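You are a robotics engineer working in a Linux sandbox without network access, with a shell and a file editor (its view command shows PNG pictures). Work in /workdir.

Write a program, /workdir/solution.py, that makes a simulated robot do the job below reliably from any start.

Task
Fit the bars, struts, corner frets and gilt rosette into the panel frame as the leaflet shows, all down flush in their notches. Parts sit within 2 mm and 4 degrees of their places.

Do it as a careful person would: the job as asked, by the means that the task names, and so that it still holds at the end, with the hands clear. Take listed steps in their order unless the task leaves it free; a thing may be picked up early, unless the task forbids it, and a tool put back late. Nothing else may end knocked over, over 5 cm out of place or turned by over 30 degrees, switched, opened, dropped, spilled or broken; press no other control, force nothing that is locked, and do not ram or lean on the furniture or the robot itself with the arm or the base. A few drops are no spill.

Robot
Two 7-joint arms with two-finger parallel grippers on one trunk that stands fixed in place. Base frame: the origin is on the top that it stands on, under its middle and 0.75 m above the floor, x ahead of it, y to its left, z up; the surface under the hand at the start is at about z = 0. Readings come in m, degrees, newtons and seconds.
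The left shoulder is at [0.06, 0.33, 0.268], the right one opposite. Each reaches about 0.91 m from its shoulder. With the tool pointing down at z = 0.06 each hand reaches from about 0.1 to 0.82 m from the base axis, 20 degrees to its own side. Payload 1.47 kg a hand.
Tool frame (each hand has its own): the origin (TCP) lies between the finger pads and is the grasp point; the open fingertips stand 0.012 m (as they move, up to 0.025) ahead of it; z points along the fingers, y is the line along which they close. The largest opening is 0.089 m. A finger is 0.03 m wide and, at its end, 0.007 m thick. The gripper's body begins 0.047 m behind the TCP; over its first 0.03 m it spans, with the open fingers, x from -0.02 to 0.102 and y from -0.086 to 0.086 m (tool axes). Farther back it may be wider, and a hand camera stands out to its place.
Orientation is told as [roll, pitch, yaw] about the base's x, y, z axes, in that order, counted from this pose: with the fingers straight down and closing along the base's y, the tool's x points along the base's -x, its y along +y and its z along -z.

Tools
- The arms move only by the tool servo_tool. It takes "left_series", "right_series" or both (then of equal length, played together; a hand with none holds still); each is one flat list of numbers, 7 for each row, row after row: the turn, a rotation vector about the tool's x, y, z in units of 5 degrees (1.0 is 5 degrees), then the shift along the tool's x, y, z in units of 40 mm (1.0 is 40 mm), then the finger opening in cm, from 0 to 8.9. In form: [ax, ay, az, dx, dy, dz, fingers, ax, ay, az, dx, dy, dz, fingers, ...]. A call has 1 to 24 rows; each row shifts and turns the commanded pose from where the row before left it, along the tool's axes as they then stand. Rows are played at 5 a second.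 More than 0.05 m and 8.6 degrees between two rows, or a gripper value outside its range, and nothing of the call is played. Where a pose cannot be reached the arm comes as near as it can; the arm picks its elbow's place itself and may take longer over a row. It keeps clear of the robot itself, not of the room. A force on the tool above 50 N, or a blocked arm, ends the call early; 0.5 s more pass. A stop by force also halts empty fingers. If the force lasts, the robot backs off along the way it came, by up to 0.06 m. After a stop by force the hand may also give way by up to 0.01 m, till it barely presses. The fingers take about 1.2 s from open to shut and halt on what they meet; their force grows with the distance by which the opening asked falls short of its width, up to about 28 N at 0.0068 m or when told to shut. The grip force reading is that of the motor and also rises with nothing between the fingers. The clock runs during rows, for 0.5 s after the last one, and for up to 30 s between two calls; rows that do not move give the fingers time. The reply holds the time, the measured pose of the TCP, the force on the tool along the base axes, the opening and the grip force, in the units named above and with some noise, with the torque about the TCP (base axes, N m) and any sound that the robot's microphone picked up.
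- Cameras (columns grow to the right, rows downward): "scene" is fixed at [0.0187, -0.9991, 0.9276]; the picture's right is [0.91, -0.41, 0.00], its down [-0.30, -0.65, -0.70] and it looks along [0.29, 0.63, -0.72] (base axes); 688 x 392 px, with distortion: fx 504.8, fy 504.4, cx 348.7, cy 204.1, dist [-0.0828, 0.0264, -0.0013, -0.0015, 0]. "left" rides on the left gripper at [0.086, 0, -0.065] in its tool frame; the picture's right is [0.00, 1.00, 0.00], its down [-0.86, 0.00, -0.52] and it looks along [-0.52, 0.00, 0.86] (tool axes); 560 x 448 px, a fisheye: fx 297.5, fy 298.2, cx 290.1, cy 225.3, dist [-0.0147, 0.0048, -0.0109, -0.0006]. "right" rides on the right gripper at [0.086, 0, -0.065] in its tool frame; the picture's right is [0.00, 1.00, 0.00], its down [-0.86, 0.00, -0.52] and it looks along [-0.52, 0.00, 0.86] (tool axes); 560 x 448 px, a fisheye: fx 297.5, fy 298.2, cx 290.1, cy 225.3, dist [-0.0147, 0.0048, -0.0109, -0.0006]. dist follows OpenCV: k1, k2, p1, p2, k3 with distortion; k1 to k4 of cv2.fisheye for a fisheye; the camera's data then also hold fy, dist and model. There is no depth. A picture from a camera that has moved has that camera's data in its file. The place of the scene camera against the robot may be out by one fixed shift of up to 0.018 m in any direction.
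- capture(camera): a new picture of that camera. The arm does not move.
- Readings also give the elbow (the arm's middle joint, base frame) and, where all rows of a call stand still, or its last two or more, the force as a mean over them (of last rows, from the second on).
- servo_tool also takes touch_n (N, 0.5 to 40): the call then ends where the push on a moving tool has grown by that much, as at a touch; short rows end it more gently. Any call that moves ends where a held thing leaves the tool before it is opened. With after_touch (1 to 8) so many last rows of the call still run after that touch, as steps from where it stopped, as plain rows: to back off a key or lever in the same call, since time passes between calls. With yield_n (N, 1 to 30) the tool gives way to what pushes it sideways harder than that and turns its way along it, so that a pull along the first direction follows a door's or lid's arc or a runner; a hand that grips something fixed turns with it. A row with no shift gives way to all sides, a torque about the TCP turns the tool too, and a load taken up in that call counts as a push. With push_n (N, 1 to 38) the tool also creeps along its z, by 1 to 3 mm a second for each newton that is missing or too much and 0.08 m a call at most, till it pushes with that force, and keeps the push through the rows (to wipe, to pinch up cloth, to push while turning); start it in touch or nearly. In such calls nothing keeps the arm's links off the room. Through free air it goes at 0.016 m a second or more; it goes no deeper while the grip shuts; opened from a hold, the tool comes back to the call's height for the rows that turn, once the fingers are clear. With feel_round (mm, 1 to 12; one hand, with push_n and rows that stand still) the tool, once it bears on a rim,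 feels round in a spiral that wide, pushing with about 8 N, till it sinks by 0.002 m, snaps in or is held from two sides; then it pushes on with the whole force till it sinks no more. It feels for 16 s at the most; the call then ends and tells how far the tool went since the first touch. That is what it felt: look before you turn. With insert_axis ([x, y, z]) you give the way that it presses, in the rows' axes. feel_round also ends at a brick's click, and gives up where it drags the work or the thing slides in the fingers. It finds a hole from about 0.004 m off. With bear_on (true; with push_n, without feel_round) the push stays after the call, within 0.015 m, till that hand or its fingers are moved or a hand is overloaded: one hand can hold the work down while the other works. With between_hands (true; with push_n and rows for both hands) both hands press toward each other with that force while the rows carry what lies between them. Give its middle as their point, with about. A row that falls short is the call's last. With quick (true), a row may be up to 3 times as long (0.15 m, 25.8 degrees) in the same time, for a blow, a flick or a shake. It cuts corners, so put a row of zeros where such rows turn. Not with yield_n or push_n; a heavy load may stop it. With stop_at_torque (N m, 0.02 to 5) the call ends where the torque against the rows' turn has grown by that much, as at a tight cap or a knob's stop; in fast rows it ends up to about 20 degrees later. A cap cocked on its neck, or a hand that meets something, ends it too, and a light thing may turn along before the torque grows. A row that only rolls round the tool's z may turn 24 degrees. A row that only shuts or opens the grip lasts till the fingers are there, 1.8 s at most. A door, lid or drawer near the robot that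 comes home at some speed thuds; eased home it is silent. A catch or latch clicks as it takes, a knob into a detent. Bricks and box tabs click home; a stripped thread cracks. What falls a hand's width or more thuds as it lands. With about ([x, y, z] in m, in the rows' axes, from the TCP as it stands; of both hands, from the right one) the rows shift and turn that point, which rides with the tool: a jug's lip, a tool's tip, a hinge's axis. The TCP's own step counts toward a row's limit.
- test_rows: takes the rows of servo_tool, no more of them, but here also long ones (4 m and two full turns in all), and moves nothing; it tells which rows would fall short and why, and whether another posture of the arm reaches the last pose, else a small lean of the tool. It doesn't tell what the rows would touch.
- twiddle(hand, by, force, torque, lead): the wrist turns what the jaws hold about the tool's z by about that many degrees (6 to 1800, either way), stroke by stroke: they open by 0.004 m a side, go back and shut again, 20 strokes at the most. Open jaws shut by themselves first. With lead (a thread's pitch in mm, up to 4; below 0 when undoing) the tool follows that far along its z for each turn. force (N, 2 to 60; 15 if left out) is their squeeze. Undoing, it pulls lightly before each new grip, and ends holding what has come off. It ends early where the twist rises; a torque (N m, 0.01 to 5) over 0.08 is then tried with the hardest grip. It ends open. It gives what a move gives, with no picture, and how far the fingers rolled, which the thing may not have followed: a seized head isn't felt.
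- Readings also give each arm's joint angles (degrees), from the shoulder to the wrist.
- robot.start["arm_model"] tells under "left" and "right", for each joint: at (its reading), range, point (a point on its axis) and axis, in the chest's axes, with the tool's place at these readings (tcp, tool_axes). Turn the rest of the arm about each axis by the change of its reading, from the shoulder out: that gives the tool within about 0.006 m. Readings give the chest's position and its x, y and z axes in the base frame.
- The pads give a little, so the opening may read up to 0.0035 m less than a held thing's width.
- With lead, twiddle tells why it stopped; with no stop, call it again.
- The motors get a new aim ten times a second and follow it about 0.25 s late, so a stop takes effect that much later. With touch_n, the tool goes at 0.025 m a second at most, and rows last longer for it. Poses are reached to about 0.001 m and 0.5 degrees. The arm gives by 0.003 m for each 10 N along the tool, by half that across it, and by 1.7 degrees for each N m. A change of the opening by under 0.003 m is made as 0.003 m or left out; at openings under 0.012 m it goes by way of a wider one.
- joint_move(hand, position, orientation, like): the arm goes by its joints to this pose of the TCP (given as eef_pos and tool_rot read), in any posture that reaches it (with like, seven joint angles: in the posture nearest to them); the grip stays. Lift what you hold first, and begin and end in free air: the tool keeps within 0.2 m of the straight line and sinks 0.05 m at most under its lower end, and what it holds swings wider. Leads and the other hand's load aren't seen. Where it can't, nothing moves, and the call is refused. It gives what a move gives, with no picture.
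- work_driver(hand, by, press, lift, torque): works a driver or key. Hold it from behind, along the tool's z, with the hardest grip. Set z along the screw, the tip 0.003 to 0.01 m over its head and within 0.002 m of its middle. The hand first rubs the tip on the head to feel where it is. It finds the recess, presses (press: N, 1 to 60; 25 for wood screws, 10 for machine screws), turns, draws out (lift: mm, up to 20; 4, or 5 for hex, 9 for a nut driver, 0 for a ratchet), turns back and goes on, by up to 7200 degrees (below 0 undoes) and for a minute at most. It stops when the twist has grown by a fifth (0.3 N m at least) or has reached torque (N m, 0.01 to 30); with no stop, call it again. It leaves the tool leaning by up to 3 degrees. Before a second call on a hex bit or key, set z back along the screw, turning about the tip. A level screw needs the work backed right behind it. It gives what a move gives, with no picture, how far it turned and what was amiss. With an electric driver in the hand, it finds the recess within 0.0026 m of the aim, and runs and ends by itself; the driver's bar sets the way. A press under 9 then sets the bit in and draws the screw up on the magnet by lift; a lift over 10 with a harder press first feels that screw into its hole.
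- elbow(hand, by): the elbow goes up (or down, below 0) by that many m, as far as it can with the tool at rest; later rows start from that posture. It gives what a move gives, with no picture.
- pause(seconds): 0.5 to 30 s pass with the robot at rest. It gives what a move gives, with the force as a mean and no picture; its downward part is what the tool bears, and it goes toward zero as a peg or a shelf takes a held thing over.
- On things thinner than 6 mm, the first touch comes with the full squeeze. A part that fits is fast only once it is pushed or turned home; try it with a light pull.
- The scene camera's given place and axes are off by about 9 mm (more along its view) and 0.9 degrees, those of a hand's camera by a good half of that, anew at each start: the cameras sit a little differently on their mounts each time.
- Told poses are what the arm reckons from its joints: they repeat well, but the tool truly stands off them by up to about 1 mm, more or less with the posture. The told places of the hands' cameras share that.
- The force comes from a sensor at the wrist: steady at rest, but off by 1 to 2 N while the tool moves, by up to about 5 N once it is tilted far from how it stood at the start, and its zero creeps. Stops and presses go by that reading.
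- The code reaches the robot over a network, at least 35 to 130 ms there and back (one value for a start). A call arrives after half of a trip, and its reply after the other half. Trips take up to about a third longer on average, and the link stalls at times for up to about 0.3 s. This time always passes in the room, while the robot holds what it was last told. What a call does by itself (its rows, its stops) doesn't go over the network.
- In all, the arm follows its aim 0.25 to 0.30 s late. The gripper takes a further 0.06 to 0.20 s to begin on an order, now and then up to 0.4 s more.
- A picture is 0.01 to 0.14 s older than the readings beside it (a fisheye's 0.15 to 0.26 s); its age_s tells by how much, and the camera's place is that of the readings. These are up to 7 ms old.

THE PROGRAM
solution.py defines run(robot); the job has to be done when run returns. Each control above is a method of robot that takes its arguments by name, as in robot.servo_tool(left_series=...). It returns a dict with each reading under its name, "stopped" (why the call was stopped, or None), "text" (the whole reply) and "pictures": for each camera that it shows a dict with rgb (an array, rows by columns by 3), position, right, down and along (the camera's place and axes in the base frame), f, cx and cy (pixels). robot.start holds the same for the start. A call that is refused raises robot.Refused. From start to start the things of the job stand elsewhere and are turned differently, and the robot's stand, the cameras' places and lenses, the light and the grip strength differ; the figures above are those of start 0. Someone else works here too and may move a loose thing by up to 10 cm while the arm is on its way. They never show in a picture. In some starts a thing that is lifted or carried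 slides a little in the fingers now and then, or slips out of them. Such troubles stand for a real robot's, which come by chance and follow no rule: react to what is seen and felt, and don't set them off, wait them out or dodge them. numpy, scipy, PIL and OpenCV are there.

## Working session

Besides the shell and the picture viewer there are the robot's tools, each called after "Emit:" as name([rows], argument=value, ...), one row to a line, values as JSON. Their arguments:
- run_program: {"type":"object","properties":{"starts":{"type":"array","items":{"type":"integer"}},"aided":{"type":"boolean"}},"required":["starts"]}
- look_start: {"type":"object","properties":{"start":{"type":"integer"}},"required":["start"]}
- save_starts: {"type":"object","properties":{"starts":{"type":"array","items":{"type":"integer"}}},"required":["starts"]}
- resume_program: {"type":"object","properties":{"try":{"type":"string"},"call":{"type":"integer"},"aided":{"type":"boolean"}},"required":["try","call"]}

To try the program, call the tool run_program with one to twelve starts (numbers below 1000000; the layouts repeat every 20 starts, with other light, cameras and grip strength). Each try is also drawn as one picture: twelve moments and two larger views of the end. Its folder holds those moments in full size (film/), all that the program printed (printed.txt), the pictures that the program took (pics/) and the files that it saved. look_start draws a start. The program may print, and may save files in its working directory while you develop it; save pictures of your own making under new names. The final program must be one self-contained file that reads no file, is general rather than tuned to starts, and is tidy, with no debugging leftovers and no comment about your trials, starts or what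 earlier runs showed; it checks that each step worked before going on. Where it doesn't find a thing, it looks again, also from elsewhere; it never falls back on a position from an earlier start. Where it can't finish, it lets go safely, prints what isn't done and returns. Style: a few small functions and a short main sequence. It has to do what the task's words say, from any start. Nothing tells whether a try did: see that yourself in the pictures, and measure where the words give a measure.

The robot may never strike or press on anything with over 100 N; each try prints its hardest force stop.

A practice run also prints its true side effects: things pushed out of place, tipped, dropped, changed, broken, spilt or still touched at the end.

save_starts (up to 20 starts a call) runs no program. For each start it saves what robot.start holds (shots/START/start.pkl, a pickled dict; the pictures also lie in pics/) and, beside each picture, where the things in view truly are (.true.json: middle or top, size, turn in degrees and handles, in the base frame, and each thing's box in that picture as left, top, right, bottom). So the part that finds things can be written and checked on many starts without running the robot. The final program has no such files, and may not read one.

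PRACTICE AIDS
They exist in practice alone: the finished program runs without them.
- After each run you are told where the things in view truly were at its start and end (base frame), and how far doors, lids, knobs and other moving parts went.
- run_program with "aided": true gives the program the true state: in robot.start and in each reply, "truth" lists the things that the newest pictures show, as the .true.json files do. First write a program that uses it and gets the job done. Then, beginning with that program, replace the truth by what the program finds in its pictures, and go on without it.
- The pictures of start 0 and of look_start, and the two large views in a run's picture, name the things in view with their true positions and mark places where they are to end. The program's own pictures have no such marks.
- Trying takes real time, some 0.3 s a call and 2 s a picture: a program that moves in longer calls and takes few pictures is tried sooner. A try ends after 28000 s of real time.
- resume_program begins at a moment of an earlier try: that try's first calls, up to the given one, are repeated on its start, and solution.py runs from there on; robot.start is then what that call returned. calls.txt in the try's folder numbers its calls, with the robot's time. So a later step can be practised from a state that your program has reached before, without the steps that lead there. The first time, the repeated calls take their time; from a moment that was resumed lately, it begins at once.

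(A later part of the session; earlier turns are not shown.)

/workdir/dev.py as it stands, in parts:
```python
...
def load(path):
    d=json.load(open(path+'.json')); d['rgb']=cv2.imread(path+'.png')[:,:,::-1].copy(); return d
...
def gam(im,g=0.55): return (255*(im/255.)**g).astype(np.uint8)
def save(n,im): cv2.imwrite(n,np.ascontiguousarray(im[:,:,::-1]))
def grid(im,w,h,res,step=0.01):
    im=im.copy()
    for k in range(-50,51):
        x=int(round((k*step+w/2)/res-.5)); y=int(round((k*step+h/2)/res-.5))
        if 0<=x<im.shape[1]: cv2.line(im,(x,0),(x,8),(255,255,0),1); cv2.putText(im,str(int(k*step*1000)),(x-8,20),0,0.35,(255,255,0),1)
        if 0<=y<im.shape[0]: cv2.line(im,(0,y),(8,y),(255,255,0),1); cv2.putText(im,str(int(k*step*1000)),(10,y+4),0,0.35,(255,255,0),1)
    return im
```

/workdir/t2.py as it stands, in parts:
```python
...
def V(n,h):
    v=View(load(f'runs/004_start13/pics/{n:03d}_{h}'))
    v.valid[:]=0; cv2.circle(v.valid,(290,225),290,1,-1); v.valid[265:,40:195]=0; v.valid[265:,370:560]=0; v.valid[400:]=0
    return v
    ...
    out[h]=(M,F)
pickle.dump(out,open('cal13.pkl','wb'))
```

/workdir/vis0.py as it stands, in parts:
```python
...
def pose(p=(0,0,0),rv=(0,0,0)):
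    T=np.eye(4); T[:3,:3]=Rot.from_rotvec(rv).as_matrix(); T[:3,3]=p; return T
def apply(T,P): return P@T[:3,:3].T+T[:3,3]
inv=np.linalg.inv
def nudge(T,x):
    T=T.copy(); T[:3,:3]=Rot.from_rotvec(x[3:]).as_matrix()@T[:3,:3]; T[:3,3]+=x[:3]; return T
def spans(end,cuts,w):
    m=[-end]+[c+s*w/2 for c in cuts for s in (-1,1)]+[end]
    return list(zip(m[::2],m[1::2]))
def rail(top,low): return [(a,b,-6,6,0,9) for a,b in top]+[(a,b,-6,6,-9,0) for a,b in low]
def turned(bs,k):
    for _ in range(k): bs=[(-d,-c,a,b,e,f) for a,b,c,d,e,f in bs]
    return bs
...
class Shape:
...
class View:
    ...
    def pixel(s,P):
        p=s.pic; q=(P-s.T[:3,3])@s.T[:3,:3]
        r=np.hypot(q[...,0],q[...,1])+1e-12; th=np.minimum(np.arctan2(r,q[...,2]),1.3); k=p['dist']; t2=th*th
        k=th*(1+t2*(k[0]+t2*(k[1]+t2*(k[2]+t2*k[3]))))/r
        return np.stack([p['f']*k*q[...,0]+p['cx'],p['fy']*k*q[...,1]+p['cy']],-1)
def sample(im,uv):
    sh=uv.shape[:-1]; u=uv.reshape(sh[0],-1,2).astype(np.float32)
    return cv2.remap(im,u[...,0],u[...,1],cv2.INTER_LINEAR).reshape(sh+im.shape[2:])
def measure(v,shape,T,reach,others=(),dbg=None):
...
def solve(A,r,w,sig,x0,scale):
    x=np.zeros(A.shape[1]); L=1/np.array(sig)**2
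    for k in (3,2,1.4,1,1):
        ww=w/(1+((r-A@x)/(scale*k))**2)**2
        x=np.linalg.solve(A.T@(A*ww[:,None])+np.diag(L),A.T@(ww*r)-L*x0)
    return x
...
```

View /workdir/v/a.png

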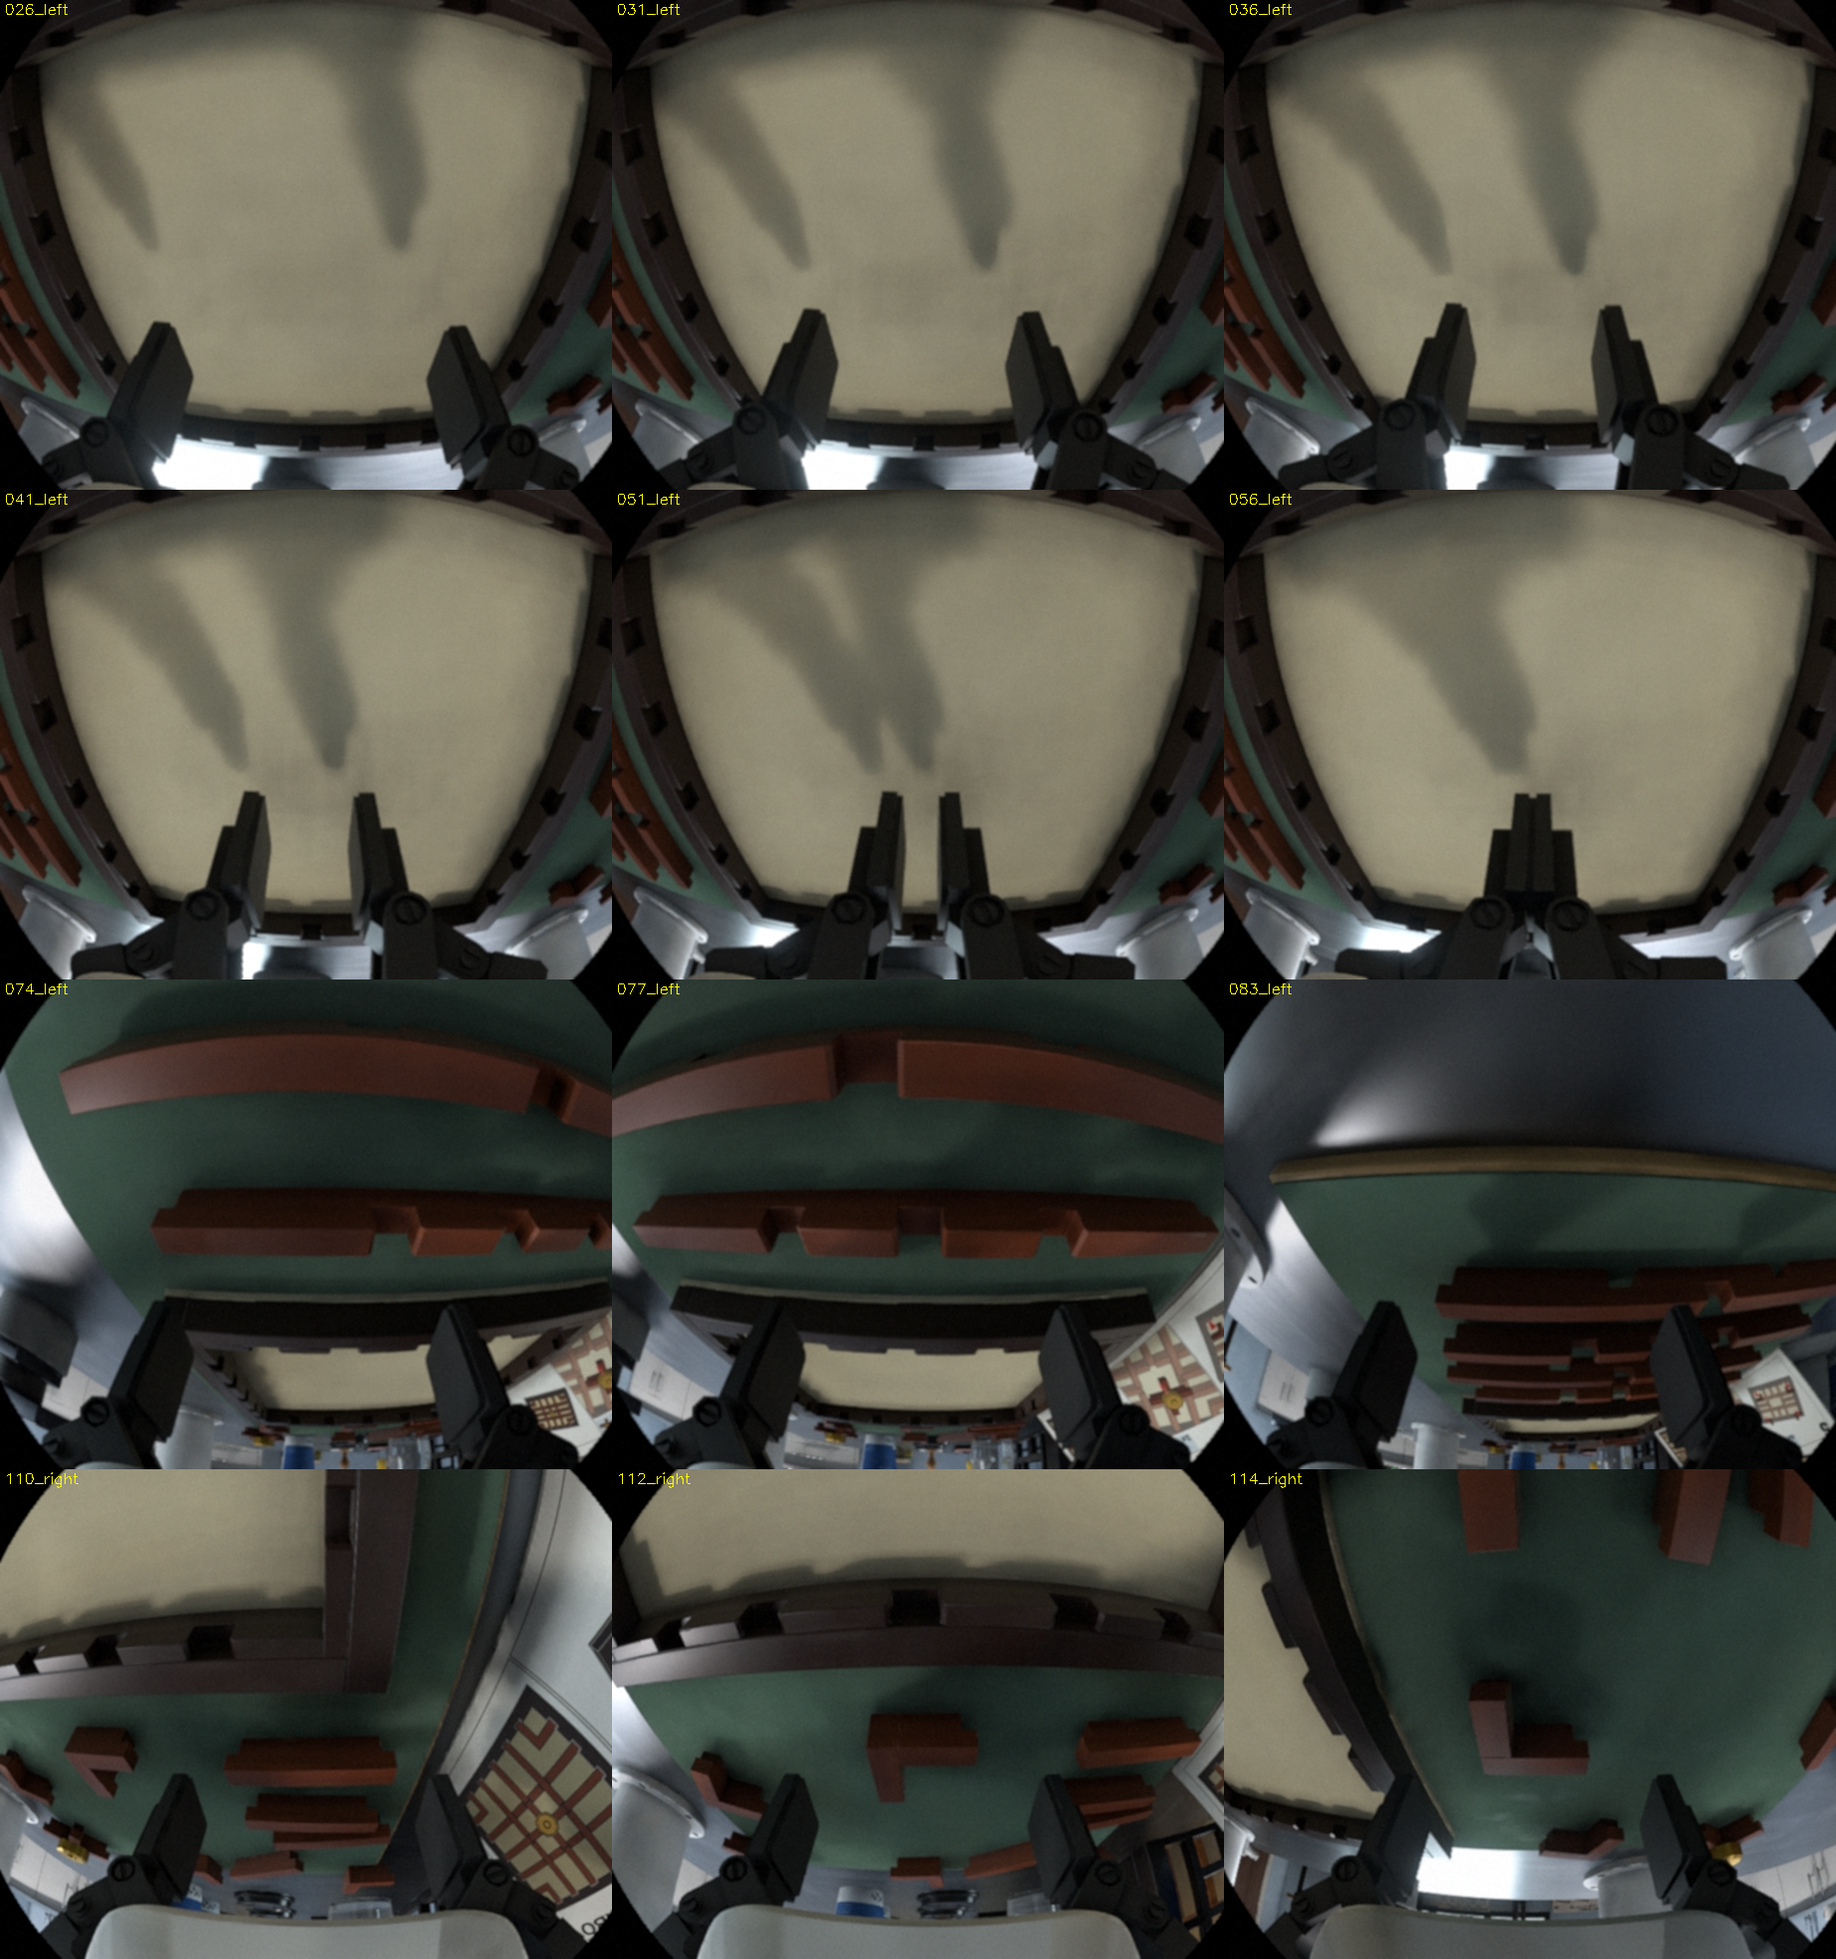

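```bash
cd /workdir; cat > t3.py <<'E'
from dev import *
from vis0 import *
import pickle
np.set_printoptions(precision=2,suppress=True,linewidth=150)
cal=pickle.load(open('cal13.pkl','rb'))
def V(n,h):
    v=View(load(f'runs/004_start13/pics/{n:03d}_{h}')); M=cal[h][0]; v.T=v.told@pose(M[:3],M[3:])
    v.valid[:]=0; cv2.circle(v.valid,(290,225),290,1,-1); v.valid[275:,40:195]=0; v.valid[275:,380:560]=0; v.valid[400:]=0
    return v
def fit(sh,T,vs):
    T0=T; X=np.zeros(6)
    for reach in (6,4,3,2,2,1.5):
        ms=[measure(v,sh,T,reach) for v in vs]
        P,g,r,w=[np.concatenate([m[i] for m in ms]) for i in range(4)]
        X=X+solve(np.c_[g,np.cross(P-T[:3,3],g)],r,w*.3,[.005]*3+[.01,.01,.1],X,reach/3); T=nudge(T0,X)
    return T
S={'n':Shape(rail(spans(115,(-42,0,42),13),[(-109,109)]),1),'b':Shape(rail(spans(115,(0,),13),spans(109,(-42,42),13)),1),'s':Shape(rail([(-36,36)],[(-30,30)]),1),
 'f':Shape(rail([(-6,36)],[(-6,30)])+turned(rail([(6,36)],[(6,30)]),1),1)}
L=[V(n,'left') for n in (72,74,77,79,81,83)]; R=[V(n,'right') for n in (110,112,114,116,119,121)]
def Z(p,y): return pose(np.array(p)*1e-3,[0,0,np.radians(y)])
ims=[]
for k,T,vs in (('n',Z([348,159,21],0),L[:4]),('b',Z([338,209,21],-1),L[:1]+L[4:]),('b',Z([358,309,21],0),L[4:]),('s',Z([443,-206,21],2),R[:3]),('f',Z([323,-231,21],0),R[:4])):
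    sh=S[k]; T=fit(sh,T,vs); print(k,T[:3,3]*1e3,np.degrees(Rot.from_matrix(T[:3,:3]).as_rotvec()))
    cls={}
    for v in vs:
        P,g,r,w,idx=measure(v,sh,T,3)
        for p,o,d,gg,rr,ww in zip(sh.P[idx],sh.O[idx],sh.D[idx],g@T[:3,:3],r,w):
            if abs(d[0])>.5: a=1; key=('y',round(p[1]*1e3),round(p[2]*1e3))
            else: a=0; key=('xv' if abs(d[2])>.5 else 'x',float(round(p[0]*1e3,1)),int(np.sign(p[2]) if abs(d[2])>.5 else round(p[2]*1e3)))
            if abs(gg[a])>1000 and ww>.2: cls.setdefault(key,[]).append(rr/gg[a]*1e3)
    print('  ',' '.join(f'{k[0]}{k[1]},{k[2]}:{np.median(x):.2f}({len(x)})' for k,x in sorted(cls.items()) if len(x)>6))
    v=vs[0] if k!='n' else vs[2]
    if k=='f': v=vs[1]
    if k=='b' and T[1,3]<.25: continue
    # side face
    c=apply(T,np.array([.015*(k=='f'),.006,0])); res=.0002 if k in 'nb' else .0001; w=1300*res; h=.03
    u,vv=np.meshgrid((np.arange(1300)+.5)*res-w/2,(np.arange(int(h/res))+.5)*res-h/2)
    if k=='f': v=vs[2]; c=apply(T,np.array([.006,.015,0])); ex=T[:3,1]
    else: ex=T[:3,0]
    im=sample(v.img,v.pixel(c+u[...,None]*ex-vv[...,None]*T[:3,2])); ims.append(grid(gam(im,.5),w,h,res,.005 if res<.0002 else .01))
# rosette
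vs=[V(n,'right') for n in (123,125,127)]
row=[]
for v in vs[1:]:
    im=cv2.resize(gam(v.pic['rgb'][170:370,200:380],.6),None,fx=3.6,fy=3.6,interpolation=cv2.INTER_CUBIC); row.append(np.pad(im,((0,0),(0,2),(0,0))))
ims.append(np.hstack(row))
save('v/a.png',np.vstack(ims))
E
python3 t3.py
```

```text
n [347.18 158.84  20.3 ] [-0.53 -0.19 -0.09]
   x-115.0,9:-0.18(20) x-48.5,9:-0.61(30) x-35.5,9:0.02(33) x-6.5,9:0.10(36) x6.5,9:-0.21(40) x35.5,9:-0.24(39) x48.5,9:-0.38(30) x115.0,9:0.13(20) xv-115.0,1:0.01(7) xv-109.0,-1:-0.49(7) xv-48.5,1:0.07(28) xv-35.5,1:0.59(35) xv-6.5,1:0.00(35) xv6.5,1:0.14(48) xv35.5,1:-0.09(13) xv48.5,1:0.56(49) xv109.0,-1:0.53(14) xv115.0,1:-0.04(13) y-6,0:0.47(91) y-6,9:0.10(637) y6,-9:-0.19(795) y6,0:0.27(139) y6,9:-0.02(613)
b [337.52 208.89  20.35] [-0.86  0.03 -1.13]
   x-48.5,-9:-0.59(10) x-35.5,-9:1.27(10) x-6.5,9:0.38(29) x6.5,9:-0.38(20) x48.5,-9:2.17(9) x115.0,9:0.93(10) xv-115.0,1:0.04(7) xv-48.5,-1:-0.26(10) xv-35.5,-1:0.05(18) xv-6.5,1:-0.11(27) xv6.5,1:0.06(29) xv48.5,-1:-0.20(7) y-6,0:0.08(12) y-6,9:-0.03(212) y6,-9:-0.11(184) y6,0:0.03(48) y6,9:0.07(204)
b [357.75 308.95  20.85] [-0.19  0.03 -0.28]
   x-6.5,9:-0.68(7) x6.5,9:-0.82(10) x48.5,-9:0.09(10) xv-109.0,-1:-0.13(14) xv-6.5,1:-0.57(9) xv6.5,1:0.01(14) xv109.0,-1:0.60(7) y-6,0:1.57(13) y-6,9:-0.00(146) y6,-9:-0.06(336) y6,0:-0.27(50) y6,9:0.15(137)
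s [ 442.62 -206.35   20.83] [-0.29 -0.03  2.07]
   x-36.0,0:0.62(10) x-36.0,9:-0.18(20) x-30.0,-9:0.72(10) x36.0,9:-0.15(10) xv-36.0,1:0.45(28) xv-30.0,-1:-0.10(14) xv30.0,-1:0.47(13) xv36.0,1:-0.13(7) y-6,-9:0.05(9) y-6,9:-0.02(136) y6,-9:-0.38(114) y6,0:-0.39(15) y6,9:0.10(159)
f [ 323.84 -231.05   21.76] [ 0.02 -0.07  0.1 ]
   x-6.0,9:0.03(114) x6.0,-9:-0.64(17) x6.0,9:-0.28(71) xv-6.0,1:0.16(14) y-6,9:0.09(38) y36,9:-0.18(40)
```

View /workdir/v/a.png

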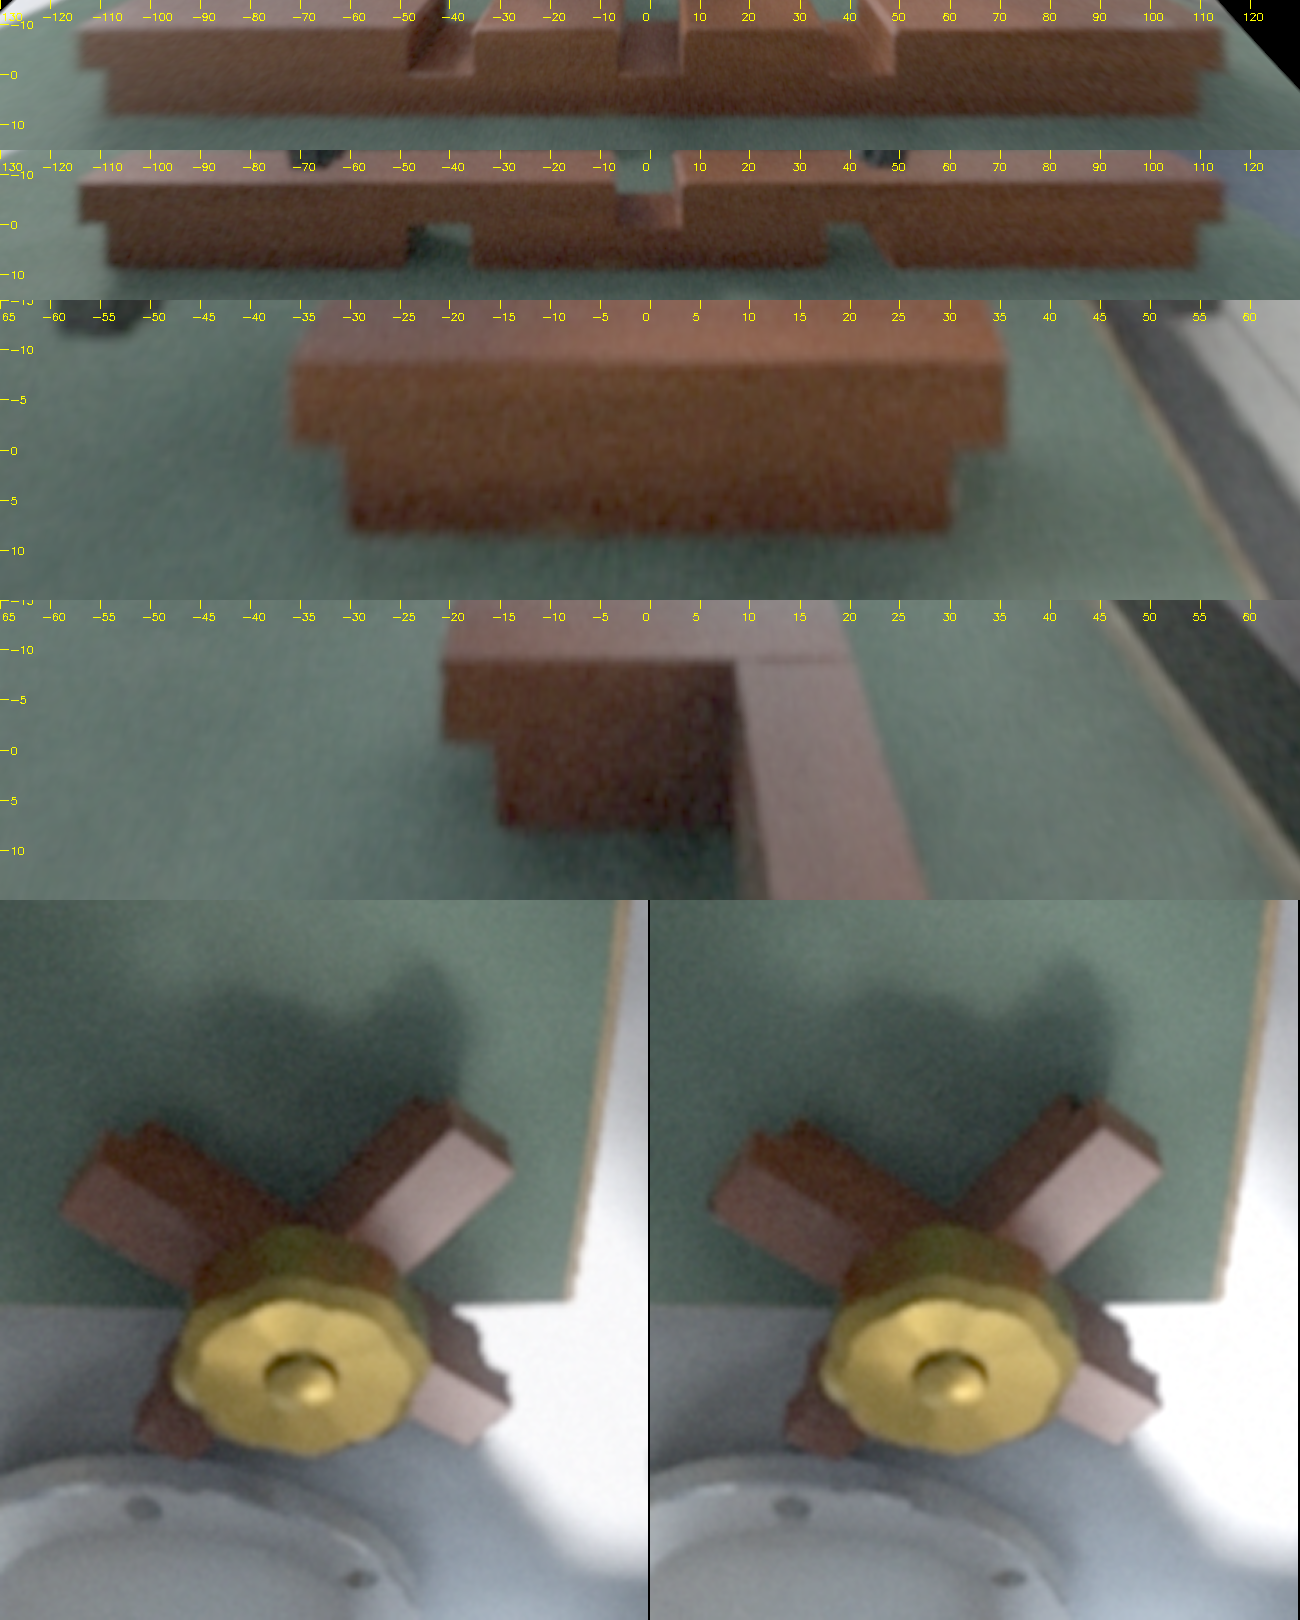

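```bash
cd /workdir; cat > t4.py <<'E'
from dev import *
from vis0 import *
import pickle
np.set_printoptions(precision=2,suppress=True,linewidth=150)
cal=pickle.load(open('cal13.pkl','rb'))
DOWN=np.diag([-1.,1,-1])
def tool(r,h):
    T=np.eye(4); T[:3,3]=r[h+'_eef_pos']; T[:3,:3]=Rot.from_euler('xyz',r[h+'_tool_rot'],degrees=True).as_matrix()@DOWN; return T
for s in range(0,20,3):
    st=pickle.load(open(f'shots/{s}/start.pkl','rb'))
    for h in ('left','right'):
        m=inv(tool(st,h))@View(st['pictures'][h]).told; p=st['pictures'][h]
        print(s,h,m[:3,3]*1e3,m[:3,2],m[:3,0],p['f'],p['cx'],p['cy'],p['rgb'].shape,p['dist'])
st=pickle.load(open('shots/13/start.pkl','rb'))
mount=inv(tool(st,'left'))@View(st['pictures']['left']).told
ims=[]
for n in (51,26):
    v=View(load(f'runs/004_start13/pics/{n:03d}_left')); M=cal['left'][0]; v.T=mount@pose(M[:3],M[3:])
    res=.00015;w=.18;h=.09
    u,vv=np.meshgrid((np.arange(1200)+.5)*res-w/2,(np.arange(600)+.5)*res-h/2)
    im=sample(v.img,v.pixel(np.stack([u*0+.015,u,vv],-1))); ims.append(grid(gam(im,.5),w,h,res))
save('v/a.png',np.vstack(ims))
# rosette side
def V(n,h):
    v=View(load(f'runs/004_start13/pics/{n:03d}_{h}')); M=cal[h][0]; v.T=v.told@pose(M[:3],M[3:]); return v
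ims=[]
for n in (127,121,116):
  v=V(n,'right'); c=np.array([.19,-.367,.021])
  im=cv2.resize(gam(v.pic['rgb'],.6),None,fx=6,fy=6,interpolation=cv2.INTER_CUBIC)
  a=np.linspace(0,6.28,50)
  for r,z,col in ((16,9,(0,255,255)),(17.5,16,(255,0,255)),(17.5,19,(255,0,0)),(5,21,(0,0,255))):
    for p in v.pixel(c+np.c_[r*np.cos(a),r*np.sin(a),a*0+z]*1e-3): cv2.circle(im,tuple(((p+.5)*6).astype(int)),1,col,-1)
  for k in range(4):
    T=pose(c,[0,0,np.radians(141+90*k)])
    for p in v.pixel(apply(T,np.array([[41,6,9],[41,-6,9],[41,6,.5],[41,-6,.5],[35.5,6,-9],[35.5,-6,-9]])*1e-3)): cv2.circle(im,tuple(((p+.5)*6).astype(int)),3,(0,255,0),-1)
  q=(v.pixel(c+[0,0,.005])*6).astype(int); im=np.pad(im,((400,400),(400,400),(0,0))); ims.append(im[q[1]+50:q[1]+750,q[0]+(0 if n==127 else 150):q[0]+(800 if n==127 else 650)])
save('v/b.png',np.hstack(ims))
E
python3 t4.py
```

```text
0 left [ 85.8  -0.3 -64.8] [-0.52  0.    0.86] [ 0.  1. -0.] 297.5 290.1 225.3 (448, 560, 3) [-0.01  0.   -0.01 -0.  ]
0 right [ 86.01   0.35 -65.45] [-0.52  0.    0.86] [ 0.  1. -0.] 297.5 290.1 225.3 (448, 560, 3) [-0.01  0.   -0.01 -0.  ]
3 left [ 85.9   -0.69 -64.4 ] [-0.52  0.    0.86] [-0.  1. -0.] 297.5 290.1 225.3 (448, 560, 3) [-0.01  0.   -0.01 -0.  ]
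3 right [ 85.97   0.06 -65.4 ] [-0.52  0.    0.86] [-0.  1. -0.] 297.5 290.1 225.3 (448, 560, 3) [-0.01  0.   -0.01 -0.  ]
6 left [ 85.8  -0.1 -64.7] [-0.52 -0.    0.86] [-0.  1. -0.] 297.5 290.1 225.3 (448, 560, 3) [-0.01  0.   -0.01 -0.  ]
6 right [ 86.1   0.5 -65.3] [-0.52 -0.    0.86] [-0.  1.  0.] 297.5 290.1 225.3 (448, 560, 3) [-0.01  0.   -0.01 -0.  ]
9 left [ 85.9   0.2 -64.4] [-0.52 -0.    0.86] [-0.  1.  0.] 297.5 290.1 225.3 (448, 560, 3) [-0.01  0.   -0.01 -0.  ]
9 right [ 86.8   0.1 -65.3] [-0.52 -0.    0.86] [-0.  1.  0.] 297.5 290.1 225.3 (448, 560, 3) [-0.01  0.   -0.01 -0.  ]
12 left [ 87.6   0.3 -63.7] [-0.52 -0.    0.86] [0. 1. 0.] 297.5 290.1 225.3 (448, 560, 3) [-0.01  0.   -0.01 -0.  ]
12 right [ 86.51   0.4  -65.45] [-0.52 -0.    0.86] [0. 1. 0.] 297.5 290.1 225.3 (448, 560, 3) [-0.01  0.   -0.01 -0.  ]
15 left [ 86.8   0.6 -64.6] [-0.52  0.    0.86] [ 0.  1. -0.] 297.5 290.1 225.3 (448, 560, 3) [-0.01  0.   -0.01 -0.  ]
15 right [ 86.3   -0.41 -65.4 ] [-0.52  0.    0.86] [ 0.  1. -0.] 297.5 290.1 225.3 (448, 560, 3) [-0.01  0.   -0.01 -0.  ]
18 left [ 86.4  -0.6 -64.5] [-0.52  0.    0.86] [ 0.  1. -0.] 297.5 290.1 225.3 (448, 560, 3) [-0.01  0.   -0.01 -0.  ]
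18 right [ 85.9  -0.1 -65.4] [-0.52  0.    0.85] [-0.  1. -0.] 297.5 290.1 225.3 (448, 560, 3) [-0.01  0.   -0.01 -0.  ]
```

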